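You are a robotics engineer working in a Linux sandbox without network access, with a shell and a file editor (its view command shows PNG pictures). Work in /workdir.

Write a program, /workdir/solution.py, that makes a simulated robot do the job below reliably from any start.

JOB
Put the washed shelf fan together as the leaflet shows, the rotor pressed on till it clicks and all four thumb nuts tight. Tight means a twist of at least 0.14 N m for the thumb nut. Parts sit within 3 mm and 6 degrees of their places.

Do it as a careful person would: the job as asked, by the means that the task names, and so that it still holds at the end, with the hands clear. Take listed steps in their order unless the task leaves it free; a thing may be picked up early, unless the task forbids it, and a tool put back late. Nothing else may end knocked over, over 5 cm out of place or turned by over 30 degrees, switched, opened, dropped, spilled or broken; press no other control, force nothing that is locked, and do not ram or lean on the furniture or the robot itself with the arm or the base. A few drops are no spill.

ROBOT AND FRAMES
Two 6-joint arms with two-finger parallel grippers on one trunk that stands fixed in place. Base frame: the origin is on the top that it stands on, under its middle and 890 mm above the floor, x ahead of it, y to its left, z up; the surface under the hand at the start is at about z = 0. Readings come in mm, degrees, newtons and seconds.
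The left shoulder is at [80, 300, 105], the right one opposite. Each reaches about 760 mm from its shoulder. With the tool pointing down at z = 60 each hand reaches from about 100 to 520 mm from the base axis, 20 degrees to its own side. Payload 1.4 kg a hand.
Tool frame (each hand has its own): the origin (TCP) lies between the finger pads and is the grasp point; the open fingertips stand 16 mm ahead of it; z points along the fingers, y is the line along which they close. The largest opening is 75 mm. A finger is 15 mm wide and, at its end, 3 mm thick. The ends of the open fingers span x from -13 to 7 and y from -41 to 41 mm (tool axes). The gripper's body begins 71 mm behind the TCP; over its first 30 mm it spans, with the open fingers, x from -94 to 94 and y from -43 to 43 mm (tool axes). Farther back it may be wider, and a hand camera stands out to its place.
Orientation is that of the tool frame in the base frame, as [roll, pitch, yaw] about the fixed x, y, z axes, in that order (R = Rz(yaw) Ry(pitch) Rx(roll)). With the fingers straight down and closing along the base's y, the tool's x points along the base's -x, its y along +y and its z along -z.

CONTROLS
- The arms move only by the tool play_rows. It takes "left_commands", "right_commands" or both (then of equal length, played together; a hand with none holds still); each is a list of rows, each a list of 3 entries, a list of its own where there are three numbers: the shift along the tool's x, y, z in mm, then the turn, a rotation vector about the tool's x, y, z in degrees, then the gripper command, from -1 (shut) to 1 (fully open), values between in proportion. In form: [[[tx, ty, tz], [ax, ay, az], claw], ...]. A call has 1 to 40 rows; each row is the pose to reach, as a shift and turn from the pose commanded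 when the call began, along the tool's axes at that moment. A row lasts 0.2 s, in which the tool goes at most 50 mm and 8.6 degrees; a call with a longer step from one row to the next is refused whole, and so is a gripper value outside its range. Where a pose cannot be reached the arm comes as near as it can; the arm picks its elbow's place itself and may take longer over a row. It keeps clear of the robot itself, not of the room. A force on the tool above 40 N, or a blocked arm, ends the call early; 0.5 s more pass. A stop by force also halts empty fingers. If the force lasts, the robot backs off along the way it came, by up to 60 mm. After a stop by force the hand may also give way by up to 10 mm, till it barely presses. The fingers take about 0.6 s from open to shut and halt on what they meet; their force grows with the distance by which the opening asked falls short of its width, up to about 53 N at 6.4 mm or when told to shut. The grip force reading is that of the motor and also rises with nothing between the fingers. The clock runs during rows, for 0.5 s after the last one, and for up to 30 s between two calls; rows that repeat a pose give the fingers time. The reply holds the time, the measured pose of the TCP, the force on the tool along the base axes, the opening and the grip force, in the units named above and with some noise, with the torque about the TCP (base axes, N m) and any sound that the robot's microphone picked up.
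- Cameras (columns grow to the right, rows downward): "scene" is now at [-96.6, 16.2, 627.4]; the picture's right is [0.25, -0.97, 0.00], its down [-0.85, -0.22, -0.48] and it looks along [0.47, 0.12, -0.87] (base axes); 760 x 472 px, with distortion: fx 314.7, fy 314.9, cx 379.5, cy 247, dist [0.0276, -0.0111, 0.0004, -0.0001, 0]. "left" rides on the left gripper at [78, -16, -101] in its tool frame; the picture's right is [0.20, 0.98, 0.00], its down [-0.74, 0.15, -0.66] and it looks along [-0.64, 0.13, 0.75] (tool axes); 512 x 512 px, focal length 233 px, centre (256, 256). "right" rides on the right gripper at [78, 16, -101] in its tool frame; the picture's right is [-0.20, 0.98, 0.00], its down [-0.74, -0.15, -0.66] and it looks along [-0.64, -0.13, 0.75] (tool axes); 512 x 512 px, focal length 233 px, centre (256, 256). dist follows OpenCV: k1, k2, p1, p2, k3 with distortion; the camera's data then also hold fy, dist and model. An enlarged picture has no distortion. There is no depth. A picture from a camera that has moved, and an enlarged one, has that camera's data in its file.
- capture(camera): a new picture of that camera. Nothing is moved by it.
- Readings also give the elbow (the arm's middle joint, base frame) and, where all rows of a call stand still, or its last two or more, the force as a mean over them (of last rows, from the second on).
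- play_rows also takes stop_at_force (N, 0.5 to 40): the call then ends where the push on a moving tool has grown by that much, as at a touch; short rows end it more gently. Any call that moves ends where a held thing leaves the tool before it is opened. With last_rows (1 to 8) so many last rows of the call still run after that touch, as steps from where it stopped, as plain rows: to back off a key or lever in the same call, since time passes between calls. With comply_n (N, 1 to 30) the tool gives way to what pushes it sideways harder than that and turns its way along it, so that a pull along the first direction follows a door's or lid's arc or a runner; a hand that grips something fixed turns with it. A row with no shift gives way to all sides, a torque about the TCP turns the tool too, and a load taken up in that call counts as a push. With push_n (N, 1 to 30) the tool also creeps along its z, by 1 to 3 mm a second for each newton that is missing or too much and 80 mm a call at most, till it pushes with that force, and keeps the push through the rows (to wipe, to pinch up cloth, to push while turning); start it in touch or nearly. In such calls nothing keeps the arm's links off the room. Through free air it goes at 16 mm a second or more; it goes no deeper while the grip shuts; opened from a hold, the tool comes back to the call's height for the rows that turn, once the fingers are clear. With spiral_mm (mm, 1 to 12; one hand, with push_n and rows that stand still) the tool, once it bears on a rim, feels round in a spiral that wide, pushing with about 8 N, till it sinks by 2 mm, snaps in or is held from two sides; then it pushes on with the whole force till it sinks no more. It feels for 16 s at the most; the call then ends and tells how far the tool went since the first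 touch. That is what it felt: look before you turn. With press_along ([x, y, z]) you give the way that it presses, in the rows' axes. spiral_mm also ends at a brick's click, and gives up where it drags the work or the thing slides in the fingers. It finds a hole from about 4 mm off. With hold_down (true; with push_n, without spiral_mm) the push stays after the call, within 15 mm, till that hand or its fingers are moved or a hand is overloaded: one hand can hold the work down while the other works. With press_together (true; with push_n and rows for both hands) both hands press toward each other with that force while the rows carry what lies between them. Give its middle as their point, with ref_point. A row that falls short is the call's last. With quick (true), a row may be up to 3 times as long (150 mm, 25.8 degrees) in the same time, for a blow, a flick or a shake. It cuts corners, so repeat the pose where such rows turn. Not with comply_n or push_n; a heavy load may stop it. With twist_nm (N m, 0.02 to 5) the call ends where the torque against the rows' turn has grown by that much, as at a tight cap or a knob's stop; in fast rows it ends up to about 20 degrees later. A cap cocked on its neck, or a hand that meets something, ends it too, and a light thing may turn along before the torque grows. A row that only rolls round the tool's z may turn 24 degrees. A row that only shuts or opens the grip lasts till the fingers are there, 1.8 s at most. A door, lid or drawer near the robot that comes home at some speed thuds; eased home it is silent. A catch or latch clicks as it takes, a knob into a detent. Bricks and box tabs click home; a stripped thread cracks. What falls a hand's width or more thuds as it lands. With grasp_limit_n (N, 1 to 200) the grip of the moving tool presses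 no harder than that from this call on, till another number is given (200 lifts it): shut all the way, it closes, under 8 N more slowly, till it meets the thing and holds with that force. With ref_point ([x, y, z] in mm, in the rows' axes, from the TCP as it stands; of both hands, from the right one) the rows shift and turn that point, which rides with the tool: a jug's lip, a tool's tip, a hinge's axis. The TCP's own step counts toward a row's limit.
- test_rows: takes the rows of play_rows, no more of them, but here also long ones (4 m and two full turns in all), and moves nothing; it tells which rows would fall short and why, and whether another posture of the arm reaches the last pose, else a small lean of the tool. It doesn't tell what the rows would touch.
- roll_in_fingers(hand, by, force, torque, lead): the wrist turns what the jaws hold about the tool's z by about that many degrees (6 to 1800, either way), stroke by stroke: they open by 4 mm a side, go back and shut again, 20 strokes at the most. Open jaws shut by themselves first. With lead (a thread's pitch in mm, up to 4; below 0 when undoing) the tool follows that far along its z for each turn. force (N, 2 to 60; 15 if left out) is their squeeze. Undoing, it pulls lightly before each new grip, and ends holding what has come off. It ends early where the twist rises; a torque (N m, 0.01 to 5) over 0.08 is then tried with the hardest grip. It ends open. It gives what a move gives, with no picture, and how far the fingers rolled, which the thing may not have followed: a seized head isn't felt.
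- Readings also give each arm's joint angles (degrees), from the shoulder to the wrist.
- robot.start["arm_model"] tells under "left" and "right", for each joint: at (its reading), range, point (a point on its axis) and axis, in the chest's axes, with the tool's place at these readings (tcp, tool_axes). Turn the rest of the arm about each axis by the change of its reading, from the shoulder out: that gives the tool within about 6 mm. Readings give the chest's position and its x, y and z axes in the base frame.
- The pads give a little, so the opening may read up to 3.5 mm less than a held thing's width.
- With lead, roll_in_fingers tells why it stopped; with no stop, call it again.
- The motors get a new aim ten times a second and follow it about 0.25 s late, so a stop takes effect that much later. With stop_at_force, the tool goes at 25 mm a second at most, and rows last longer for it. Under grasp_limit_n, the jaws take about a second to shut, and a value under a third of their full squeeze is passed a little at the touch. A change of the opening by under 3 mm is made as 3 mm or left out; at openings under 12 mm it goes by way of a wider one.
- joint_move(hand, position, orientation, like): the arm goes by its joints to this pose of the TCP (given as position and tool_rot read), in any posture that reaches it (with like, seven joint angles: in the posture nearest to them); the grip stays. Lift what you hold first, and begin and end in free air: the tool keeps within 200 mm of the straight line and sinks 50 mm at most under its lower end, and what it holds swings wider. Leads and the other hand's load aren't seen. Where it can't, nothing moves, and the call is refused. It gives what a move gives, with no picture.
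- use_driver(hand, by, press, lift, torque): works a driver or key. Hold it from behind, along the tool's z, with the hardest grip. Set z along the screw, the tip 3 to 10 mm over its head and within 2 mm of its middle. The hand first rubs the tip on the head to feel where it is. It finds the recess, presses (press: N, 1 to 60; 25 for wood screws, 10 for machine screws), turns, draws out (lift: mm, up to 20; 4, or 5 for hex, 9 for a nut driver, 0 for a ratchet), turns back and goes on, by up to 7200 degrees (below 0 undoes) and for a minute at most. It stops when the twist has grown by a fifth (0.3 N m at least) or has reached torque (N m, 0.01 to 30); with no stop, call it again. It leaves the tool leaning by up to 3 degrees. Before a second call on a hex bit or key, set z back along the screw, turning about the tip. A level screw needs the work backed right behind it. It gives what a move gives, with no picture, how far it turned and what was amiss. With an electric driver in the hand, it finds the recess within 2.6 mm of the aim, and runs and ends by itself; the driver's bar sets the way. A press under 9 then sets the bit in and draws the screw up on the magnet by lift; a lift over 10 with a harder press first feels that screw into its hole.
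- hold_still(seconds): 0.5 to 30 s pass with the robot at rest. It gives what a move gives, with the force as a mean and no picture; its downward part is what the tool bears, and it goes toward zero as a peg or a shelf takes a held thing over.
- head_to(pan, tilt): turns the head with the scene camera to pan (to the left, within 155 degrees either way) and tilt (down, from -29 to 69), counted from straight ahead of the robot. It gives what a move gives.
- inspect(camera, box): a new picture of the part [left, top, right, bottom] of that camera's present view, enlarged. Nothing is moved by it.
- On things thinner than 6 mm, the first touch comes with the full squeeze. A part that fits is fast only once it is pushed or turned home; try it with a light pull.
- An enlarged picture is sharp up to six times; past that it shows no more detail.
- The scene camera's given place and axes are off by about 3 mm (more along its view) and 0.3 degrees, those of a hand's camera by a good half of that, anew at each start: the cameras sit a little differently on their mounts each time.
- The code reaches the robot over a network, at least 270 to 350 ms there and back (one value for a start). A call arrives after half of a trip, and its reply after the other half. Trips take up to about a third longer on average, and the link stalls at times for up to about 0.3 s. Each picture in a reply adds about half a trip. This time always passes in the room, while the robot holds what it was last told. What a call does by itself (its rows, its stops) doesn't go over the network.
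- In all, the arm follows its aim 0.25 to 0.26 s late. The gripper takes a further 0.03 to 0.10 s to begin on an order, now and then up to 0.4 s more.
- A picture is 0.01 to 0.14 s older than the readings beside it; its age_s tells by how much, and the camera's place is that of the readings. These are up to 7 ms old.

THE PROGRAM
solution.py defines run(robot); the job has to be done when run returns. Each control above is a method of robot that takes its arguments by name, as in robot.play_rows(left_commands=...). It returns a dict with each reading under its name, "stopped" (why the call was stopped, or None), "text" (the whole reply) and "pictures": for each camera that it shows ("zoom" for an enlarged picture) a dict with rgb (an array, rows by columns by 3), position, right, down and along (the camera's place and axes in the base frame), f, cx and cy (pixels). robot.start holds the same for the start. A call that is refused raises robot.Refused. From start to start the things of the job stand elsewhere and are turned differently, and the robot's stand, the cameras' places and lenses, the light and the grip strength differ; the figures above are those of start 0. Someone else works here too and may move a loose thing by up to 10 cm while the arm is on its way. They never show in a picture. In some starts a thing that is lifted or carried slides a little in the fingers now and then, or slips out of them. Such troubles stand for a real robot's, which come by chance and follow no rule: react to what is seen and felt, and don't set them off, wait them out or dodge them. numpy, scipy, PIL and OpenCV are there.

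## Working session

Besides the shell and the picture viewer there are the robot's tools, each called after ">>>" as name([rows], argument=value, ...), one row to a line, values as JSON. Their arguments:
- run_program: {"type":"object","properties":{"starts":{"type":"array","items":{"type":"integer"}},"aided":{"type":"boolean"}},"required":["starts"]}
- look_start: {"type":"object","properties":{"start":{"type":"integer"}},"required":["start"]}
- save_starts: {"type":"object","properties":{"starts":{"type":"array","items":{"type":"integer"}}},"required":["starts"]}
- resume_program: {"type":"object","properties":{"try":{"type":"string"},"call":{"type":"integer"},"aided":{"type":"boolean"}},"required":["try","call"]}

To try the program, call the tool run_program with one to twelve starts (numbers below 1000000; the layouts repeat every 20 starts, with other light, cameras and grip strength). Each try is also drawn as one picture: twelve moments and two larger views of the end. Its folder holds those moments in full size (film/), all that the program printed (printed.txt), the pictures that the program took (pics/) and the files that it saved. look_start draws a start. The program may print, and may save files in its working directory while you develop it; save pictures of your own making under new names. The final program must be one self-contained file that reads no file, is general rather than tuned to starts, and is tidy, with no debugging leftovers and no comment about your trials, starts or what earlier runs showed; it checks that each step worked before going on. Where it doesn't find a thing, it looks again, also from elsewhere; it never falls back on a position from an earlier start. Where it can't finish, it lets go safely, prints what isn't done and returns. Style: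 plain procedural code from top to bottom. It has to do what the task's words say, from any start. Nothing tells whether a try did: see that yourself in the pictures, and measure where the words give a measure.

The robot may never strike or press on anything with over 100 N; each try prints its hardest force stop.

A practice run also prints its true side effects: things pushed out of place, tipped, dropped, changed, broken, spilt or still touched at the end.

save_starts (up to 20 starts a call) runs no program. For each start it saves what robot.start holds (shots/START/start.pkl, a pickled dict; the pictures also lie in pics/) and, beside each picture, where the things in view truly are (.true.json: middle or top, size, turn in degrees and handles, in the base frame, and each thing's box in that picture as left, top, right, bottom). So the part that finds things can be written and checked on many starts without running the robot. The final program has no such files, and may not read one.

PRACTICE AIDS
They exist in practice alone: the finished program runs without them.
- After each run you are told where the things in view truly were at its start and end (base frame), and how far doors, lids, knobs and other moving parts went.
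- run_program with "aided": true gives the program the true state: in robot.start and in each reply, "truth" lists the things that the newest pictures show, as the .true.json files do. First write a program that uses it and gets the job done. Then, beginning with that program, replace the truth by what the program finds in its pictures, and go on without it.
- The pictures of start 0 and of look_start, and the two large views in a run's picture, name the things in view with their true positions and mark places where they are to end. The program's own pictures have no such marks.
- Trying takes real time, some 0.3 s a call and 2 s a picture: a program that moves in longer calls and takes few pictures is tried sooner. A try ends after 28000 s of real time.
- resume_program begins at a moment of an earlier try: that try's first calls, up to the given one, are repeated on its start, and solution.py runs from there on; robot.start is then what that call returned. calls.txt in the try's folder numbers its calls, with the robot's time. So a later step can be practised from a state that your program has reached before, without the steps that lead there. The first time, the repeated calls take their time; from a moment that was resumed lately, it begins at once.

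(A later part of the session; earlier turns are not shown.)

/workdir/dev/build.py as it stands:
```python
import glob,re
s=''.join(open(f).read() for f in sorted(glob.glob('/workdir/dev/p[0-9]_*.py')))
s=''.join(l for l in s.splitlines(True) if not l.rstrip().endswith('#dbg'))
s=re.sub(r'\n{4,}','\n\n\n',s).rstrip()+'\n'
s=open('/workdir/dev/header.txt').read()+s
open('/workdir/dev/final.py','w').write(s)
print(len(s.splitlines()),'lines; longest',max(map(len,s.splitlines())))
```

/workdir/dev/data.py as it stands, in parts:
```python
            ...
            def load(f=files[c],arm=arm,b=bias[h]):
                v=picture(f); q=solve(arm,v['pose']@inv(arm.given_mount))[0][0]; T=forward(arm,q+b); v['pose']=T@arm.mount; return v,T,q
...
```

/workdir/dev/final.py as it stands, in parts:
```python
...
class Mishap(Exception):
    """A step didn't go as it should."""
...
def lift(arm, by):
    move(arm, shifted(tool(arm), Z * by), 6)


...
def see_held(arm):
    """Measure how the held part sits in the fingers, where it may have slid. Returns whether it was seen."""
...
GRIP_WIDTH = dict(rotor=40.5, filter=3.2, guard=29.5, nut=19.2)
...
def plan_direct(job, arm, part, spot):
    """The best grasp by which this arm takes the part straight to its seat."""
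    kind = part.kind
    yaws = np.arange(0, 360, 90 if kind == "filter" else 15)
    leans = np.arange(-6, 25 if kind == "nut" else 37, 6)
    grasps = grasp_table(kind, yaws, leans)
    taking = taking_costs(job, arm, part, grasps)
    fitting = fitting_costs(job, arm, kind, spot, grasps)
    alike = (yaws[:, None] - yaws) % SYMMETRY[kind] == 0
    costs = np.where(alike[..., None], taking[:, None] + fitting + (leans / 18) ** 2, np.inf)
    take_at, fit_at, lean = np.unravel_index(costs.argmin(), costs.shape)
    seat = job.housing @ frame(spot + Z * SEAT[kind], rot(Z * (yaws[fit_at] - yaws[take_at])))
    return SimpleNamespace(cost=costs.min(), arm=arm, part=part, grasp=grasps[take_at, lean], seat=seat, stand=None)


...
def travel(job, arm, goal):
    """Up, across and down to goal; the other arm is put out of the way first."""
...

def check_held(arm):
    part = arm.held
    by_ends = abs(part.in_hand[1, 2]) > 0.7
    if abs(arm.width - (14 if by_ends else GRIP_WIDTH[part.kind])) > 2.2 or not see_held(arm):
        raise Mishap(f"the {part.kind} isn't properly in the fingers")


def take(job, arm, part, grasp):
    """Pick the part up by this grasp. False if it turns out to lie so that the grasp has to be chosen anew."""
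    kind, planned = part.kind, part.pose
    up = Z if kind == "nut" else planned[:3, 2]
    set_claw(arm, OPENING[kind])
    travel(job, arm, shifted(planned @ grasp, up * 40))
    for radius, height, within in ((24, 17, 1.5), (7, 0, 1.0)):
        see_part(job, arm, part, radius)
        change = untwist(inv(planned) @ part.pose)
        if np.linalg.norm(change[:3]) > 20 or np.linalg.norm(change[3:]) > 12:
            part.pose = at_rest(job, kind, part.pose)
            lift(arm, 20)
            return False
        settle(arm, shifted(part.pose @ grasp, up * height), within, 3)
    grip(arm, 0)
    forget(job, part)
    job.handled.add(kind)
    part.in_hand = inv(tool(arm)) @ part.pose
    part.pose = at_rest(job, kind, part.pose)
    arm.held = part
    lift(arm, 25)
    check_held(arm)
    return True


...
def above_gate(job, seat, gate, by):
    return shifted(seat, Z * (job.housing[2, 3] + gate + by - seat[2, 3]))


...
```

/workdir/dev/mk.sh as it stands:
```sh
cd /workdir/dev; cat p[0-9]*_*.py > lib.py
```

```bash
cd /workdir/runs; grep -n -B14 -A22 "out of reach, app" 029_start114/log.txt | cut -c1-190; python - <<'E'
import pickle
st=pickle.load(open('/workdir/shots/0/start.pkl','rb')); print(st['arm_model']['right']['range'])
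E
```

```text
143- 135  232.8    anchor left [-0.3 -0.4  0.2 -0.2  0.1 -0.2] bias [ 1.7 -0.5  1.3 -2.7  2.1  4. ]
144- 136  232.8       fit 55 nut 0.93 [ 0.3  0.  -0.4 -0.2 -0.4 -0. ]
145- 137  235.3       settle [ 0.5 -0.5  2. ] [-0.1  0.   0. ]
146- 138  236.5       settle [0.7 0.5 1.1] [ 0.1 -0.1  0.2]
147- 139  237.7       settle [ 0.6  0.3 -1.3] [ 0.1 -0.1  0. ]
148- 140  238.9       settle [ 0.3  0.2 -1. ] [0.  0.  0.1]
149- 141  240.9    gate 64 [0. 0.] [ 0.8 -0.4] 58.6 [ 0.4 -0.4  0.6]
150- 143  243.5       touch 3 2.5 [ 0.8 -0.5  2.1]
151- 144  244.9       touch 7 6.4 [ 3.  -2.8  5.5]
152- 145  246.2    rests [ 0.6 -0.  -0.3 -0.1 -0.3  0.1]
153- 149  254.0       fit 56 fil+gua+hou 0.65 [ 2.2  1.2 -0.6  0.4  0.6  0. ]
154- 149  254.0    anchor left [ 2.2  1.2 -0.6  0.4  0.6  0. ] bias [ 2.1 -1.6  2.7 -3.6  2.2  4.5]
155- 150  254.0       fit 57 nut 0.96 [ 0.   0.5  2.  -0.5 -0.1 -0. ]
156- 150  254.0    seen nut 0.96 [-0.3  0.2 56.7] [ 0.   0.6 56. ] 0.5
157: 151  263.4    [play_rows] None ['right hand out of reach, approached as far as the arm can: row 32 (row 32: the arm would meet the other arm; short by 9.0 mm and 3.0 degrees)', 'the lef
158- 151  263.4 MISHAP nut a place is out of reach
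159: 153  265.6    [play_rows] None ['left hand out of reach, approached as far as the arm can: row 1 (row 1: the arm would meet the other arm; short by 6.0 mm and 1.0 degrees)']
160- 153  265.6 MISHAP nut a place is out of reach
161- 156  274.6    [play_rows] None ['the left forearm leant on something, up to 5 N']
162- 158  281.5       fit 58 fil+gua+hou 0.58 [-3.5  2.4 -1.9  1.1  0.5  0.1]
163- 158  281.5    anchor right [-3.5  2.4 -1.9  1.1  0.5  0.1] bias [-0.2 -0.   0.5  0.9  1.3  2.7]
164- 159  281.5       fit 59 nut 0.92 [ 0.2 -0.1  3.1 -0.4 -0.4 -0. ]
165- 159  281.5    seen nut 0.92 [ 0.   0.1 56.9] [ 0.2 -0.  57.1] 0.5
166- 160  285.2       settle [-4.6  1.5 -3.7] [-0.2  0.6  0.7]
167- 161  286.4       settle [-3.4 -0.3 -3.5] [-0.5  0.7  0.5]
168- 162  288.8    stroke True False 40 [-1.1  0.4 61.1] [0. 0. 0.] [-2.2 -2.3 -0.9] 0.02 19.1 0.32
169- 164  295.4    stroke False False 200 [-2.8 -0.3 60.4] [0. 0. 0.] [ 1.8  2.8 -0.1] 0.05 18.8 0.42
170- 166  302.9    stroke False False 200 [-2.6 -0.7 62. ] [-1.  -1.1  0. ] [2.  3.2 0.1] -0.01 19.1 0.62
171- 168  310.3    stroke False False 200 [-3.7 -0.4 62.3] [-1.1 -1.7  0. ] [-0.3  1.1  0.6] 0.06 19.1 0.26
172- 170  317.8    stroke False False 200 [-3.5 -0.5 62.8] [-1.9 -1.8  0. ] [1.5 4.  1.1] 0.05 18.8 0.28
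173- 172  325.2    stroke False False 200 [-3.3 -0.5 61.2] [-2.1 -1.8  0. ] [1.4 3.8 0.7] 0.02 19.1 0.27
174- 174  332.4    stroke False False 200 [-3.9 -0.4 62.3] [-1.9 -1.8  0. ] [ 1.   4.8 -0.2] 0.04 19.1 0.3
175- 176  339.6    stroke False False 200 [-3.8 -0.9 62.9] [-2.3 -1.8  0. ] [2.9 3.4 0.8] 0.03 18.8 0.07
176- 178  347.0    stroke False False 200 [-4.1 -0.9 63.1] [-2.3 -2.1  0. ] [2.4 3.1 1.5] 0.07 19.1 0.22
177- 180  354.9    stroke False False 200 [-4.8 -0.  62.9] [-2.6 -2.3  0. ] [2.4 2.8 0.7] 0.06 19.1 0.32
178- 182  362.3    stroke False False 200 [-4.6 -0.7 61.9] [-3.2 -1.7  0. ] [ 0.5  3.3 -0.6] 0.06 18.8 0.2
179- 184  369.7    stroke False False 200 [-2.8 -0.8 63.3] [-3.2 -1.9  0. ] [3.5 4.5 0.8] 0.42 18.8 2.67
180: 185  371.1    [play_rows] None ["right hand out of reach, approached as far as the arm can: row 1 (row 1: the arm can't take that pose from this posture; short by 0.0 mm and 3.0 degrees
181- 185  371.1 MISHAP nut a place is out of reach
182- 192  381.6       fit 60 fil+gua+hou 0.71 [-3.8  1.4  5.5 -0.2 -0.1 -0.5]
183- 192  381.6    survey [('nut', array([454., 269.,  12.]), 0), ('nut', array([497., 276.,  12.]), 0), ('nut', array([417., 158.,  12.]), 0)]
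184- 194  390.7       fit 61 fil+gua+hou 0.54 [ 3.8 -2.5  1.4 -0.4 -0.8  2.8]
185- 194  390.7    anchor right [ 3.6 -2.7  1.4 -0.4 -0.7 -0.2] bias [-0.1  0.1  0.6  0.8  0.4  2.8]
186- 196  397.1       fit 62 fil+gua+hou 0.64 [-3.8  2.6 -1.4  0.3  0.7  0.4]
187- 196  397.1    anchor right [-3.8  2.6 -1.4  0.3  0.7  0.4] bias [-0.2 -0.1  0.7  0.7  1.2  3.2]
188- 197  397.1       fit 63 nut 0.91 [-0.4  0.2 -2.2 -1.  -0.   0. ]
189- 197  397.1    seen nut 0.91 [ 0.1  0.1 52.6] [-0.4  0.4 51.8] 1.0
190- 198  401.0       settle [0.3 0.1 2.1] [ 0.2 -0.1 -0.4]
191- 199  402.2       settle [-0.5 -1.2 -2.3] [-0.4  0.2 -0.1]
192- 200  404.6    stroke True False 40 [-0.9 -0.  62. ] [0. 0. 0.] [-1.9 -1.8 -1.3] 0.24 18.8 1.72
193- 202  409.3    stroke True False 40 [-0.8 -0.3 62.7] [0. 0. 0.] [-1.3 -0.6  0.2] 0.22 19.1 1.73
194- 205  412.9       fit 64 fil+gua+hou 0.61 [ 0.2 -0.4  0.7  0.1  0.3 -0.3]
195- 205  412.9    anchor right [ 0.2 -0.4  0.7  0.1  0.3 -0.3] bias [-0.  -0.2  1.1  0.4  1.4  3. ]
196- 206  412.9       fit 65 nut 0.95 [-0.4  0.8 -2.5 -0.5 -0.5  0. ]
197- 206  412.9    seen nut 0.95 [-0.2 -0.1 52.9] [-0.4  0.8 51.5] 0.7
198- 206  412.9 DONE nut
199-CKPT 4 call 206
200- 206  412.9 PLAN nut left 0.4 [454.4 268.6  11.5] direct
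201- 209  424.5       fit 66 fil+gua+hou 0.71 [-1.9 -1.4 -1.8 -0.4  0.3  3.2]
202- 209  424.5    anchor left [-2.  -1.3 -1.8 -0.4  0.3  0.2] bias [ 2.2 -1.4  2.  -3.1  2.6  4.1]
[[-148.0, 173.0], [-88.0, 118.0], [0.0, 0.0], [2.0, 175.0], [-88.0, 88.0], [2.0, 178.0], [-118.0, 118.0]]
```

```bash
cd /workdir/dev; python - <<'E'
s=open('p8_hand.py').read()
old='''def check_held(arm):
    part = arm.held
    by_ends = abs(part.in_hand[1, 2]) > 0.7
    if abs(arm.width - (14 if by_ends else GRIP_WIDTH[part.kind])) > 2.2 or not see_held(arm):
        raise Mishap(f"the {part.kind} isn't properly in the fingers")
'''
new='''def check_grip(arm):
    part = arm.held
    by_ends = abs(part.in_hand[1, 2]) > 0.7
    if abs(arm.width - (14 if by_ends else GRIP_WIDTH[part.kind])) > 2.2:
        raise Mishap(f"the {part.kind} isn't properly in the fingers")


def check_held(arm):
    check_grip(arm)
    if not see_held(arm):
        raise Mishap(f"the {arm.held.kind} is not to be seen in the fingers")
'''
assert old in s; s=s.replace(old,new)
old='''    lift(arm, 25)
    check_held(arm)
'''
assert old in s; s=s.replace(old,'''    lift(arm, 25)
    check_grip(arm)
''')
old='''    kind = part.kind
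    if kind != "nut":
        travel(job, arm, above_gate('''
assert old in s; s=s.replace(old,'''    kind = part.kind
    check_held(arm)
    if kind != "nut":
        travel(job, arm, above_gate(''')
open('p8_hand.py','w').write(s)
E
sh mk.sh; python build.py; diff ../solution.py final.py; cp final.py ../solution.py; cp final.py old/final_033.py
python - <<'E'
import ast,re
src=open('/workdir/solution.py').read(); t=ast.parse(src)
names=[n.name for n in t.body if isinstance(n,(ast.FunctionDef,ast.ClassDef))]+[x.id for n in t.body if isinstance(n,ast.Assign) for tt in n.targets for x in ast.walk(tt) if isinstance(x,ast.Name)]
print('unused:',[n for n in names if len(re.findall(r'\b'+n+r'\b',src))<2])
E
```

```text
1639 lines; longest 130
1349c1349
< def check_held(arm):
---
> def check_grip(arm):
1352c1352
<     if abs(arm.width - (14 if by_ends else GRIP_WIDTH[part.kind])) > 2.2 or not see_held(arm):
---
>     if abs(arm.width - (14 if by_ends else GRIP_WIDTH[part.kind])) > 2.2:
1355a1356,1361
> def check_held(arm):
>     check_grip(arm)
>     if not see_held(arm):
>         raise Mishap(f"the {arm.held.kind} is not to be seen in the fingers")
> 
> 
1377c1383
<     check_held(arm)
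---
>     check_grip(arm)
1446a1453
>     check_held(arm)
unused: ['run']
```

>>> run_program(starts=[163,171,172,173,174,176,177,179,180,181,182,186])

```text
start 163: the program ran to its end; ended at 887 s after 401 calls; force stops 0; side effects: none; picture: runs/033_start163/film.png
truly, at the start (base frame, mm): dust filter middle [174.0, -146.0, 17.0], turned -93.0 degrees; wire guard middle [415.0, -150.0, 20.0], turned 95.0 degrees; seven-vane rotor middle [184.0, 78.0, 27.0], turned -84.0 degrees; thumb nut middle [444.0, 57.0, 20.0], turned 176.0 degrees; thumb nut middle [194.0, 198.0, 20.0], turned -169.0 degrees; thumb nut middle [352.0, 278.0, 20.0], turned 5.0 degrees; thumb nut middle [292.0, 303.0, 20.0], turned -85.0 degrees; fan housing middle [340.0, 70.0, 44.0], turned -90.0 degrees; fan work board middle [340.0, 70.0, 12.0], turned -90.0 degrees; misting bottle trigger middle [269.0, 558.0, 184.0], turned to -0.0 degrees (shut 0.0, open 20.0); misting bottle middle [239.0, 563.0, 114.0], turned 170.0 degrees; fan leaflet middle [597.0, 0.0, 133.0], turned -90.0 degrees
truly, at the end (base frame, mm): dust filter middle [340.0, 70.0, 55.0], turned -1.0 degrees; wire guard middle [340.0, 70.0, 69.0], turned 89.0 degrees; thumb nut middle [288.0, 123.0, 71.0], turned 120.0 degrees; thumb nut middle [392.0, 17.0, 71.0], turned -122.0 degrees; thumb nut middle [287.0, 18.0, 71.0], turned -88.0 degrees; thumb nut middle [393.0, 122.0, 71.0], turned -101.0 degrees; misting bottle middle [239.0, 563.0, 114.0], turned 170.0 degrees; fan housing middle [340.0, 70.0, 44.0], turned -91.0 degrees; fan work board middle [340.0, 70.0, 12.0], turned -90.0 degrees
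truly, parts that move: misting bottle trigger turns from 0 (shut) to 20 (open) degrees: -0 at the start, -0 to -0 on the way, -0 at the end
The fan is put together.

start 171: the program ran to its end; ended at 981 s after 447 calls; force stops 0; side effects: none; picture: runs/033_start171/film.png
truly, at the start (base frame, mm): dust filter middle [181.0, -125.0, 18.0], turned 5.0 degrees; wire guard middle [344.0, -124.0, 20.0], turned 162.0 degrees; seven-vane rotor middle [301.0, 266.0, 27.0], turned 21.0 degrees; thumb nut middle [148.0, 0.0, 8.0], turned -9.0 degrees; thumb nut middle [190.0, 136.0, 20.0], turned 64.0 degrees; thumb nut middle [247.0, 171.0, 20.0], turned 21.0 degrees; thumb nut middle [447.0, 322.0, 20.0], turned 91.0 degrees; fan housing middle [340.0, 70.0, 44.0], turned -90.0 degrees; fan work board middle [340.0, 70.0, 12.0], turned -90.0 degrees; misting bottle trigger middle [269.0, 558.0, 184.0], turned to -0.0 degrees (shut 0.0, open 20.0); misting bottle middle [239.0, 563.0, 114.0], turned 170.0 degrees; fan leaflet middle [597.0, 0.0, 133.0], turned -90.0 degrees
truly, at the end (base frame, mm): dust filter middle [340.0, 69.0, 55.0], turned 89.0 degrees; wire guard middle [340.0, 69.0, 69.0], turned 179.0 degrees; seven-vane rotor middle [340.0, 70.0, 32.0], turned -52.0 degrees; thumb nut middle [392.0, 17.0, 71.0], turned 127.0 degrees; thumb nut middle [288.0, 123.0, 71.0], turned -44.0 degrees; thumb nut middle [393.0, 122.0, 71.0], turned -66.0 degrees; thumb nut middle [287.0, 18.0, 71.0], turned -15.0 degrees; misting bottle trigger middle [269.0, 558.0, 184.0], turned to -0.0 degrees (shut 0.0, open 20.0); misting bottle middle [239.0, 563.0, 114.0], turned 170.0 degrees; fan housing middle [340.0, 70.0, 44.0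], turned -91.0 degrees
truly, parts that move: misting bottle trigger turns from 0 (shut) to 20 (open) degrees: -0 at the start, -0 to -0 on the way, -0 at the end
Trouble with the nut: the nut isn't where it was.
The fan is put together.

start 172: the program ran to its end; ended at 1012 s after 439 calls; force stops 0; side effects: none; picture: runs/033_start172/film.png
truly, at the start (base frame, mm): dust filter middle [212.0, -380.0, 18.0], turned 129.0 degrees; wire guard middle [401.0, -363.0, 20.0], turned -129.0 degrees; seven-vane rotor middle [237.0, 103.0, 27.0], turned 20.0 degrees; thumb nut middle [539.0, 102.0, 8.0], turned -170.0 degrees; thumb nut middle [199.0, -10.0, 20.0], turned -30.0 degrees; thumb nut middle [336.0, 38.0, 20.0], turned -14.0 degrees; thumb nut middle [201.0, -59.0, 20.0], turned -93.0 degrees; misting bottle trigger middle [269.0, 358.0, 184.0], turned to -0.0 degrees (shut 0.0, open 20.0); misting bottle middle [239.0, 363.0, 114.0], turned 170.0 degrees; fan housing middle [340.0, -130.0, 44.0], turned -90.0 degrees; fan work board middle [340.0, -130.0, 12.0], turned -90.0 degrees; fan leaflet middle [597.0, -200.0, 133.0], turned -90.0 degrees
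truly, at the end (base frame, mm): dust filter middle [340.0, -131.0, 55.0], turned 89.0 degrees; wire guard middle [340.0, -131.0, 69.0], turned -91.0 degrees; thumb nut middle [392.0, -183.0, 71.0], turned -21.0 degrees; thumb nut middle [393.0, -78.0, 71.0], turned -25.0 degrees; thumb nut middle [287.0, -182.0, 71.0], turned -90.0 degrees; thumb nut middle [288.0, -77.0, 71.0], turned -107.0 degrees; misting bottle trigger middle [269.0, 358.0, 184.0], turned to -0.0 degrees (shut 0.0, open 20.0); misting bottle middle [239.0, 363.0, 114.0], turned 170.0 degrees; fan housing middle [340.0, -130.0, 44.0], turned -91.0 degrees; fan work board middle [340.0, -130.0, 12.0], turned -90.0 degrees; fan leaflet middle [597.0, -200.0, 133.0], turned -90.0 degrees
truly, parts that move: misting bottle trigger turns from 0 (shut) to 20 (open) degrees: -0 at the start, -0 to -0 on the way, -0 at the end
Trouble with the nut: the nut isn't where it was.
Trouble with the nut: the nut can't be brought into a good position.
The fan is put together.

start 173: the program ran to its end; ended at 835 s after 386 calls; force stops 0; side effects: none; picture: runs/033_start173/film.png
truly, at the start (base frame, mm): dust filter middle [198.0, -160.0, 18.0], turned 81.0 degrees; wire guard middle [407.0, -385.0, 19.0], turned 5.0 degrees; seven-vane rotor middle [212.0, 114.0, 27.0], turned -115.0 degrees; thumb nut middle [181.0, -65.0, 20.0], turned 13.0 degrees; thumb nut middle [231.0, -57.0, 20.0], turned -98.0 degrees; thumb nut middle [451.0, -157.0, 20.0], turned -69.0 degrees; thumb nut middle [363.0, -1.0, 20.0], turned -67.0 degrees; misting bottle trigger middle [269.0, 358.0, 184.0], turned to -0.0 degrees (shut 0.0, open 20.0); misting bottle middle [239.0,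 363.0, 114.0], turned 170.0 degrees; fan housing middle [340.0, -130.0, 44.0], turned -90.0 degrees; fan work board middle [340.0, -130.0, 12.0], turned -90.0 degrees; fan leaflet middle [597.0, -200.0, 133.0], turned -90.0 degrees
truly, at the end (base frame, mm): dust filter middle [339.0, -131.0, 55.0], turned -1.0 degrees; wire guard middle [339.0, -131.0, 69.0], turned 89.0 degrees; thumb nut middle [287.0, -182.0, 71.0], turned -75.0 degrees; thumb nut middle [393.0, -78.0, 71.0], turned -180.0 degrees; thumb nut middle [392.0, -183.0, 71.0], turned -171.0 degrees; thumb nut middle [288.0, -77.0, 71.0], turned -128.0 degrees; misting bottle trigger middle [269.0, 358.0, 184.0], turned to -0.0 degrees (shut 0.0, open 20.0); misting bottle middle [239.0, 363.0, 114.0], turned 170.0 degrees; fan housing middle [340.0, -130.0, 44.0], turned -91.0 degrees; fan leaflet middle [597.0, -200.0, 133.0], turned -90.0 degrees; fan work board middle [340.0, -130.0, 12.0], turned -90.0 degrees
truly, parts that move: misting bottle trigger turns from 0 (shut) to 20 (open) degrees: -0 at the start, -0 to -0 on the way, -0 at the end
Trouble with the filter: stopped in row 7 (right hand): the held thing left the tool; the commanded pose is now the measured one.
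The fan is put together.

start 174: the program ran to its end; ended at 875 s after 386 calls; force stops 0; side effects: none; picture: runs/033_start174/film.png
truly, at the start (base frame, mm): dust filter middle [220.0, -162.0, 18.0], turned 55.0 degrees; wire guard middle [422.0, -110.0, 20.0], turned -95.0 degrees; seven-vane rotor middle [203.0, 207.0, 27.0], turned 13.0 degrees; thumb nut middle [451.0, 270.0, 20.0], turned 58.0 degrees; thumb nut middle [414.0, 160.0, 20.0], turned -94.0 degrees; thumb nut middle [493.0, 277.0, 20.0], turned -46.0 degrees; thumb nut middle [384.0, 295.0, 20.0], turned 77.0 degrees; fan housing middle [340.0, 70.0, 44.0], turned -90.0 degrees; fan work board middle [340.0, 70.0, 12.0], turned -90.0 degrees; misting bottle trigger middle [269.0, 558.0, 184.0], turned to -0.0 degrees (shut 0.0, open 20.0); misting bottle middle [239.0, 563.0, 114.0], turned 170.0 degrees; fan leaflet middle [597.0, 0.0, 133.0], turned -90.0 degrees
truly, at the end (base frame, mm): dust filter middle [340.0, 70.0, 55.0], turned 89.0 degrees; wire guard middle [340.0, 70.0, 69.0], turned -91.0 degrees; thumb nut middle [393.0, 122.0, 71.0], turned -39.0 degrees; thumb nut middle [392.0, 17.0, 71.0], turned -152.0 degrees; thumb nut middle [288.0, 123.0, 71.0], turned -167.0 degrees; thumb nut middle [287.0, 18.0, 71.0], turned -27.0 degrees; misting bottle trigger middle [269.0, 558.0, 184.0], turned to -0.0 degrees (shut 0.0, open 20.0); misting bottle middle [239.0, 563.0, 114.0], turned 170.0 degrees; fan housing middle [340.0, 70.0, 44.0], turned -91.0 degrees
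truly, parts that move: misting bottle trigger turns from 0 (shut) to 20 (open) degrees: -0 at the start, -0 to -0 on the way, -0 at the end
Trouble with the nut: the nut isn't where it was.
The fan is put together.

start 176: the program ran to its end; ended at 880 s after 391 calls; force stops 0; side effects: none; picture: runs/033_start176/film.png
truly, at the start (base frame, mm): dust filter middle [232.0, -185.0, 18.0], turned -165.0 degrees; wire guard middle [422.0, -210.0, 20.0], turned -95.0 degrees; seven-vane rotor middle [280.0, 195.0, 27.0], turned 139.0 degrees; thumb nut middle [249.0, 21.0, 20.0], turned -159.0 degrees; thumb nut middle [186.0, 63.0, 20.0], turned 70.0 degrees; thumb nut middle [245.0, -50.0, 20.0], turned 175.0 degrees; thumb nut middle [518.0, 187.0, 10.0], turned -86.0 degrees; misting bottle middle [239.0, 463.0, 114.0], turned 170.0 degrees; fan leaflet middle [597.0, -100.0, 133.0], turned -90.0 degrees; fan housing middle [340.0, -30.0, 44.0], turned -90.0 degrees; fan work board middle [340.0, -30.0, 12.0], turned -90.0 degrees
truly, at the end (base frame, mm): dust filter middle [340.0, -31.0, 55.0], turned 179.0 degrees; wire guard middle [340.0, -31.0, 69.0], turned -91.0 degrees; seven-vane rotor middle [340.0, -30.0, 32.0], turned 117.0 degrees; thumb nut middle [393.0, 22.0, 71.0], turned 102.0 degrees; thumb nut middle [287.0, -82.0, 71.0], turned -20.0 degrees; thumb nut middle [288.0, 23.0, 71.0], turned -65.0 degrees; thumb nut middle [392.0, -83.0, 71.0], turned 11.0 degrees; misting bottle trigger middle [269.0, 458.0, 184.0], turned to -0.0 degrees (shut 0.0, open 20.0); misting bottle middle [239.0, 463.0, 114.0], turned 170.0 degrees; fan housing middle [340.0, -30.0, 44.0], turned -91.0 degrees
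truly, parts that move: misting bottle trigger turns from 0 (shut) to 20 (open) degrees: -0 at the start, -0 to -0 on the way, -0 at the end
The fan is put together.

start 177: the program ran to its end; ended at 892 s after 393 calls; force stops 0; side effects: none; picture: runs/033_start177/film.png
truly, at the start (base frame, mm): dust filter middle [235.0, -255.0, 18.0], turned 39.0 degrees; wire guard middle [422.0, -210.0, 20.0], turned -95.0 degrees; seven-vane rotor middle [299.0, 133.0, 27.0], turned 89.0 degrees; thumb nut middle [193.0, -90.0, 20.0], turned 100.0 degrees; thumb nut middle [150.0, 140.0, 8.0], turned -106.0 degrees; thumb nut middle [196.0, 57.0, 20.0], turned 168.0 degrees; thumb nut middle [195.0, 9.0, 20.0], turned 26.0 degrees; misting bottle middle [239.0, 463.0, 114.0], turned 170.0 degrees; fan leaflet middle [597.0, -100.0, 133.0], turned -90.0 degrees; fan housing middle [340.0, -30.0, 44.0], turned -90.0 degrees; fan work board middle [340.0, -30.0, 12.0], turned -90.0 degrees
truly, at the end (base frame, mm): dust filter middle [339.0, -31.0, 55.0], turned 89.0 degrees; wire guard middle [339.0, -31.0, 69.0], turned -91.0 degrees; seven-vane rotor middle [340.0, -30.0, 32.0], turned 80.0 degrees; thumb nut middle [288.0, 23.0, 71.0], turned 70.0 degrees; thumb nut middle [392.0, -83.0, 71.0], turned -102.0 degrees; thumb nut middle [287.0, -82.0, 71.0], turned 87.0 degrees; thumb nut middle [393.0, 22.0, 71.0], turned -11.0 degrees; misting bottle trigger middle [269.0, 458.0, 184.0], turned to -0.0 degrees (shut 0.0, open 20.0); misting bottle middle [239.0, 463.0, 114.0], turned 170.0 degrees
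truly, parts that move: misting bottle trigger turns from 0 (shut) to 20 (open) degrees: -0 at the start, -0 to -0 on the way, -0 at the end
The fan is put together.

start 179: the program ran to its end; ended at 754 s after 348 calls; force stops 0; side effects: none; picture: runs/033_start179/film.png
truly, at the start (base frame, mm): dust filter middle [230.0, -209.0, 18.0], turned -127.0 degrees; wire guard middle [422.0, -210.0, 20.0], turned -95.0 degrees; seven-vane rotor middle [360.0, 194.0, 27.0], turned -20.0 degrees; thumb nut middle [426.0, 74.0, 20.0], turned 10.0 degrees; thumb nut middle [454.0, 225.0, 20.0], turned -95.0 degrees; thumb nut middle [250.0, 51.0, 20.0], turned -79.0 degrees; thumb nut middle [464.0, 122.0, 20.0], turned -168.0 degrees; misting bottle middle [239.0, 463.0, 114.0], turned 170.0 degrees; fan leaflet middle [597.0, -100.0, 133.0], turned -90.0 degrees; fan housing middle [340.0, -30.0, 44.0], turned -90.0 degrees; fan work board middle [340.0, -30.0, 12.0], turned -90.0 degrees
truly, at the end (base frame, mm): dust filter middle [340.0, -31.0, 55.0], turned -91.0 degrees; wire guard middle [340.0, -31.0, 69.0], turned -91.0 degrees; seven-vane rotor middle [340.0, -30.0, 32.0], turned -52.0 degrees; thumb nut middle [288.0, 23.0, 71.0], turned -67.0 degrees; thumb nut middle [393.0, 22.0, 71.0], turned 179.0 degrees; thumb nut middle [287.0, -82.0, 71.0], turned 162.0 degrees; thumb nut middle [392.0, -83.0, 71.0], turned 115.0 degrees; misting bottle trigger middle [269.0, 458.0, 184.0], turned to -0.0 degrees (shut 0.0, open 20.0); misting bottle middle [239.0, 463.0, 114.0], turned 170.0 degrees
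truly, parts that move: misting bottle trigger turns from 0 (shut) to 20 (open) degrees: -0 at the start, -0 to -0 on the way, -0 at the end
The fan is put together.

start 180: the program ran to its end; ended at 826 s after 371 calls; force stops 0; side effects: none; picture: runs/033_start180/film.png
truly, at the start (base frame, mm): dust filter middle [212.0, -210.0, 18.0], turned -86.0 degrees; wire guard middle [143.0, -23.0, 19.0], turned 101.0 degrees; seven-vane rotor middle [167.0, 161.0, 27.0], turned 45.0 degrees; thumb nut middle [319.0, 150.0, 20.0], turned -132.0 degrees; thumb nut middle [443.0, 216.0, 20.0], turned -31.0 degrees; thumb nut middle [377.0, 29.0, 20.0], turned -171.0 degrees; thumb nut middle [417.0, 109.0, 20.0], turned -126.0 degrees; fan leaflet middle [547.0, -100.0, 133.0], turned -90.0 degrees; misting bottle trigger middle [219.0, 458.0, 184.0], turned to -0.0 degrees (shut 0.0, open 20.0); misting bottle middle [189.0, 463.0, 114.0], turned 170.0 degrees; fan housing middle [290.0, -30.0, 44.0], turned -90.0 degrees; fan work board middle [290.0, -30.0, 12.0], turned -90.0 degrees
truly, at the end (base frame, mm): dust filter middle [291.0, -29.0, 55.0], turned -91.0 degrees; wire guard middle [291.0, -29.0, 69.0], turned 89.0 degrees; thumb nut middle [237.0, -82.0, 71.0], turned 141.0 degrees; thumb nut middle [343.0, 22.0, 71.0], turned -118.0 degrees; thumb nut middle [342.0, -83.0, 71.0], turned 173.0 degrees; thumb nut middle [238.0, 23.0, 71.0], turned -168.0 degrees; misting bottle trigger middle [219.0, 458.0, 184.0], turned to -0.0 degrees (shut 0.0, open 20.0); misting bottle middle [189.0, 463.0, 114.0], turned 170.0 degrees; fan leaflet middle [547.0, -100.0, 133.0], turned -90.0 degrees
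truly, parts that move: misting bottle trigger turns from 0 (shut) to 20 (open) degrees: -0 at the start, -0 to -0 on the way, -0 at the end
Trouble with the guard: stopped in row 12 (right hand): the held thing left the tool; the commanded pose is now the measured one.
The fan is put together.

start 181: the program ran to its end; ended at 860 s after 379 calls; force stops 0; side effects: none; picture: runs/033_start181/film.png
truly, at the start (base frame, mm): dust filter middle [219.0, -383.0, 18.0], turned 34.0 degrees; wire guard middle [422.0, -310.0, 20.0], turned -95.0 degrees; seven-vane rotor middle [325.0, 138.0, 25.0], turned -172.0 degrees; thumb nut middle [493.0, 85.0, 20.0], turned 104.0 degrees; thumb nut middle [196.0, -77.0, 20.0], turned -117.0 degrees; thumb nut middle [164.0, 9.0, 10.0], turned -90.0 degrees; thumb nut middle [464.0, -36.0, 20.0], turned -81.0 degrees; misting bottle trigger middle [269.0, 358.0, 184.0], turned to -0.0 degrees (shut 0.0, open 20.0); misting bottle middle [239.0, 363.0, 114.0], turned 170.0 degrees; fan housing middle [340.0, -130.0, 44.0], turned -90.0 degrees; fan work board middle [340.0, -130.0, 12.0], turned -90.0 degrees; fan leaflet middle [597.0, -200.0, 133.0], turned -90.0 degrees
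truly, at the end (base frame, mm): dust filter middle [339.0, -130.0, 55.0], turned -1.0 degrees; wire guard middle [339.0, -130.0, 69.0], turned -91.0 degrees; seven-vane rotor middle [340.0, -130.0, 32.0], turned 93.0 degrees; thumb nut middle [288.0, -77.0, 71.0], turned 14.0 degrees; thumb nut middle [287.0, -182.0, 71.0], turned 123.0 degrees; thumb nut middle [392.0, -183.0, 71.0], turned -58.0 degrees; thumb nut middle [393.0, -78.0, 71.0], turned -157.0 degrees; misting bottle trigger middle [269.0, 358.0, 184.0], turned to -0.0 degrees (shut 0.0, open 20.0); misting bottle middle [239.0, 363.0, 114.0], turned 170.0 degrees; fan housing middle [340.0, -130.0, 44.0], turned -91.0 degrees; fan leaflet middle [597.0, -200.0, 133.0], turned -90.0 degrees; fan work board middle [340.0, -130.0, 12.0], turned -90.0 degrees
truly, parts that move: misting bottle trigger turns from 0 (shut) to 20 (open) degrees: -0 at the start, -0 to -0 on the way, -0 at the end
Trouble with the nut: the nut isn't where it was.
The fan is put together.

start 182: the program ran to its end; ended at 888 s after 398 calls; force stops 0; side effects: none; picture: runs/033_start182/film.png
truly, at the start (base frame, mm): dust filter middle [224.0, -198.0, 18.0], turned 145.0 degrees; wire guard middle [422.0, -210.0, 20.0], turned -95.0 degrees; seven-vane rotor middle [294.0, 224.0, 27.0], turned 148.0 degrees; thumb nut middle [533.0, 180.0, 8.0], turned 46.0 degrees; thumb nut middle [206.0, 69.0, 20.0], turned 142.0 degrees; thumb nut middle [420.0, 260.0, 8.0], turned -15.0 degrees; thumb nut middle [397.0, 160.0, 20.0], turned -45.0 degrees; misting bottle middle [239.0, 463.0, 114.0], turned 170.0 degrees; fan leaflet middle [597.0, -100.0, 133.0], turned -90.0 degrees;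 fan housing middle [340.0, -30.0, 44.0], turned -90.0 degrees; fan work board middle [340.0, -30.0, 12.0], turned -90.0 degrees
truly, at the end (base frame, mm): dust filter middle [340.0, -30.0, 55.0], turned 179.0 degrees; wire guard middle [340.0, -30.0, 69.0], turned -91.0 degrees; seven-vane rotor middle [340.0, -30.0, 32.0], turned 117.0 degrees; thumb nut middle [288.0, 23.0, 71.0], turned -58.0 degrees; thumb nut middle [287.0, -82.0, 71.0], turned 60.0 degrees; thumb nut middle [392.0, -83.0, 71.0], turned 169.0 degrees; thumb nut middle [393.0, 22.0, 71.0], turned -113.0 degrees; misting bottle trigger middle [269.0, 458.0, 184.0], turned to -0.0 degrees (shut 0.0, open 20.0); misting bottle middle [239.0, 463.0, 114.0], turned 170.0 degrees
truly, parts that move: misting bottle trigger turns from 0 (shut) to 20 (open) degrees: -0 at the start, -0 to -0 on the way, -0 at the end
The fan is put together.

start 186: the program ran to its end; ended at 852 s after 387 calls; force stops 1, the hardest at 40 N; side effects: none; picture: runs/033_start186/film.png
truly, at the start (base frame, mm): dust filter middle [246.0, -230.0, 18.0], turned -52.0 degrees; wire guard middle [416.0, -175.0, 20.0], turned 178.0 degrees; seven-vane rotor middle [191.0, 165.0, 27.0], turned -110.0 degrees; thumb nut middle [222.0, -49.0, 20.0], turned 31.0 degrees; thumb nut middle [563.0, 154.0, 10.0], turned -15.0 degrees; thumb nut middle [254.0, 49.0, 20.0], turned -174.0 degrees; thumb nut middle [371.0, 85.0, 20.0], turned 75.0 degrees; misting bottle middle [239.0, 463.0, 114.0], turned 170.0 degrees; fan leaflet middle [597.0, -100.0, 133.0], turned -90.0 degrees; fan housing middle [340.0, -30.0, 44.0], turned -90.0 degrees; fan work board middle [340.0, -30.0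, 12.0], turned -90.0 degrees
truly, at the end (base frame, mm): dust filter middle [340.0, -30.0, 55.0], turned -91.0 degrees; wire guard middle [340.0, -30.0, 69.0], turned 179.0 degrees; thumb nut middle [287.0, -82.0, 71.0], turned -69.0 degrees; thumb nut middle [392.0, -83.0, 71.0], turned 156.0 degrees; thumb nut middle [288.0, 23.0, 71.0], turned 82.0 degrees; thumb nut middle [393.0, 22.0, 71.0], turned 5.0 degrees; misting bottle trigger middle [269.0, 458.0, 184.0], turned to -0.0 degrees (shut 0.0, open 20.0); misting bottle middle [239.0, 463.0, 114.0], turned 170.0 degrees; fan housing middle [340.0, -30.0, 44.0], turned -91.0 degrees
truly, parts that move: misting bottle trigger turns from 0 (shut) to 20 (open) degrees: -0 at the start, -0 to -0 on the way, -0 at the end
Trouble with the rotor: stopped in row 3 (right hand): the force on the tool passed its limit at 40 N (the readings are from after the stop); the commanded pose is now the measured one.
The fan is put together.
```

```bash
cd /workdir/runs; cat > ../dev/seq.py <<'E'
import glob,json,sys,numpy as np
d=glob.glob(f'/workdir/runs/{sys.argv[1]}*')[0]; a,b=int(sys.argv[2]),int(sys.argv[3])
calls=[l.split() for l in open(d+'/calls.txt')]
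pics=[f for f in sorted(glob.glob(d+'/pics/*.json')) if not f.split('/')[-1].startswith('000')]
k=0;o=[]
for c in calls:
    s=f'{c[0]}:{float(c[1]):.1f}'
    if c[3] in('inspect','capture'):
        j=json.load(open(pics[k])); s+='<'+pics[k].split('/')[-1][:5]+str(np.round(j['position']).astype(int).tolist()).replace(' ','')+'>'; k+=1
    elif c[3]!='play_rows': s+=c[3]
    if a<=int(c[0])<=b: o.append(s)
print(' '.join(o))
E
python ../dev/seq.py 033_start186 15 95; echo; python ../dev/seq.py 033_start172 280 400
```

```text
15:24.5<018_z[250,-98,212]> 16:27.2 17:27.5<020_z[257,-89,191]> 18:29.4 19:29.7<023_z[255,-85,179]> 20:33.6 21:33.9<025_z[139,73,172]> 22:36.1 23:37.4 24:37.7<029_z[145,73,155]> 25:39.4 26:40.6 27:42.5 28:44.5 29:44.8<035_z[146,73,163]> 30:49.1 31:49.4<038_z[256,-88,190]> 32:51.0 33:52.2 34:53.5 35:54.7 36:56.7 37:58.0 38:60.0 39:61.6 40:63.0 41:64.2 42:65.7 43:67.5 44:70.2 45:70.5<055_z[269,-69,209]> 46:71.3<056_z[270,-69,209]> 47:73.6 48:74.8 49:76.5 50:78.1 51:79.7 52:81.3 53:83.0 54:84.6 55:86.2 56:87.5 57:88.7 58:90.5 59:93.2 60:93.5<074_z[270,-69,208]> 61:94.4<075_z[270,-69,208]> 62:96.7 63:97.9 64:99.2 65:100.4 66:103.9 67:104.2<083_z[238,-10,215]> 68:106.0 69:106.3<086_z[237,-10,205]> 70:110.3 71:110.6<088_z[154,-279,164]> 72:113.2 73:113.5<091_z[151,-278,142]> 74:115.2 75:116.4 76:117.6 77:119.0 78:121.0 79:121.3<098_z[149,-278,149]> 80:125.4 81:125.7<100_z[236,-10,216]> 82:127.4 83:128.6 84:130.7 85:132.7 86:134.1 87:135.3 88:136.8 89:138.6 90:142.0 91:142.4<112_z[260,-75,204]> 92:143.4<113_z[260,-75,204]> 93:145.9 94:146.2<116_z[255,-59,215]> 95:148.3

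280:578.7 281:582.6 282:586.2 283:590.1 284:593.7 285:597.6 286:601.2 287:605.0 288:608.6 289:612.5 290:616.1 291:620.0 292:623.6 293:627.4 294:631.0 295:634.8 296:638.4 297:642.2 298:645.9 299:649.7 300:652.2 301:653.6 302:655.8 303:656.1<350_z[296,-169,218]> 304:657.4<351_z[296,-168,218]> 305:665.2 306:670.0 307:670.3<354_z[471,177,81]> 308:673.3 309:679.9 310:680.2<358_z[403,80,96]> 311:683.1 312:683.5<360_z[404,88,69]> 313:685.3 314:686.5 315:687.8 316:689.2 317:691.3 318:697.3 319:698.7 320:700.1 321:701.6 322:703.0 323:704.4 324:705.6 325:707.0 326:708.9 327:719.4 328:719.7<377_z[230,38,209]> 329:722.5 330:733.8 331:735.0 332:735.4<381_z[312,71,218]> 333:738.2 334:748.9 335:750.2 336:750.5<386_z[232,35,208]> 337:753.2 338:758.3 339:758.6<389_z[263,48,211]> 340:761.3 341:771.4 342:771.7<392_z[295,56,207]> 343:774.5 344:775.7 345:777.5 346:783.2 347:788.4 348:788.7<399_z[410,-265,214]> 349:790.1<400_z[410,-265,214]> 350:797.6 351:805.0 352:805.3<403_z[235,34,209]> 353:808.0 354:813.5 355:813.8<406_z[262,48,206]> 356:816.4 357:821.5 358:821.8<409_z[258,44,209]> 359:824.4 360:825.7 361:826.9 362:827.2<413_z[268,49,174]> 363:829.1 364:830.3 365:831.6 366:833.0 367:835.1 368:841.9 369:843.4 370:844.8 371:846.2 372:847.6 373:849.1 374:850.5 375:851.8 376:853.2 377:855.0 378:860.3 379:865.4 380:865.7<432_z[238,-54,165]> 381:868.6 382:871.6 383:871.9<435_z[267,-74,168]> 384:874.5 385:875.7 386:876.0<439_z[268,-73,147]> 387:878.0 388:879.5 389:881.5 390:881.8<443_z[266,-72,154]> 391:885.6 392:885.9<445_z[306,-192,214]> 393:888.2 394:888.5<447_z[305,-189,205]> 395:889.2<448_z[305,-189,205]> 396:890.8 397:892.8 398:894.0 399:895.4 400:896.8
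```

```bash
cd /workdir/runs; python - <<'E'
import cv2,numpy as np
def L(s,n):
    im=cv2.resize(cv2.imread(f'033_start{s}/pics/{n}_zoom.png'),(300,300),interpolation=cv2.INTER_AREA); cv2.putText(im,f'{s}:{n}',(4,18),0,0.6,(0,0,255),2); return im
rows=[[L(172,n) for n in ('354','360','377','381')],[L(172,n) for n in ('386','389','392','403')],[L(172,n) for n in ('406','409','413','432')],[L(186,n) for n in ('055','056','074','075')]]
cv2.imwrite('/workdir/pics/m.png',np.vstack([np.hstack(r) for r in rows]))
E
grep -h "press " 030_start*/log.txt | awk '{print}' | cut -c1-100 | head -5; grep -h "heard: snap" 0[23]*/log.txt | grep " press " | awk '{print $4, $(NF-2)}' | tr -d ']' | sort -n | tr '\n' ';'
```

```text
  48   91.1    press 0 [-1.6  0.7 -0.6 -0.2 -0.  -0.1] [-0.9  0.9  3.9] 
  49   92.8    press 7 [-1.5  0.2 -0.2  0.  -0.4 -0.1] [1.4 2.3 8.2] 
  50   94.4    press 14 [-1.4  0.4  0.2 -0.1 -0.6 -0.1] [ 1.   2.7 11.9] 
  51   96.1    press 21 [-1.4  0.5  0.6 -0.1 -0.8 -0. ] [ 0.4  0.3 12.6] 
  52   97.8    press 28 [-1.2  0.5  0.9 -0.1 -1.5  0. ] [ 1.3  1.  16.6] 
28 18.3;35 ;35 ;35 18.7;35 18.7;35 19.2;35 19.8;35 19.9;35 20.5;35 20.6;35 20.6;35 20.7;35 20.7;35 20.8;42 ;42 ;42 ;42 18.5;42 20.1;42 20.1;42 20.2;42 20.4;42 20.5;42 20.7;42 21.1;42 21.1;42 21.1;42 21.3;42 21.3;42 21.4;42 21.5;42 22.1;42 22.2;42 22.3;42 22.3;42 22.5;42 22.8;42 23.1;49 21.7;49 21.7;49 21.8;49 22.5;49 22.6;49 22.6;49 22.7;49 24.3;
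```

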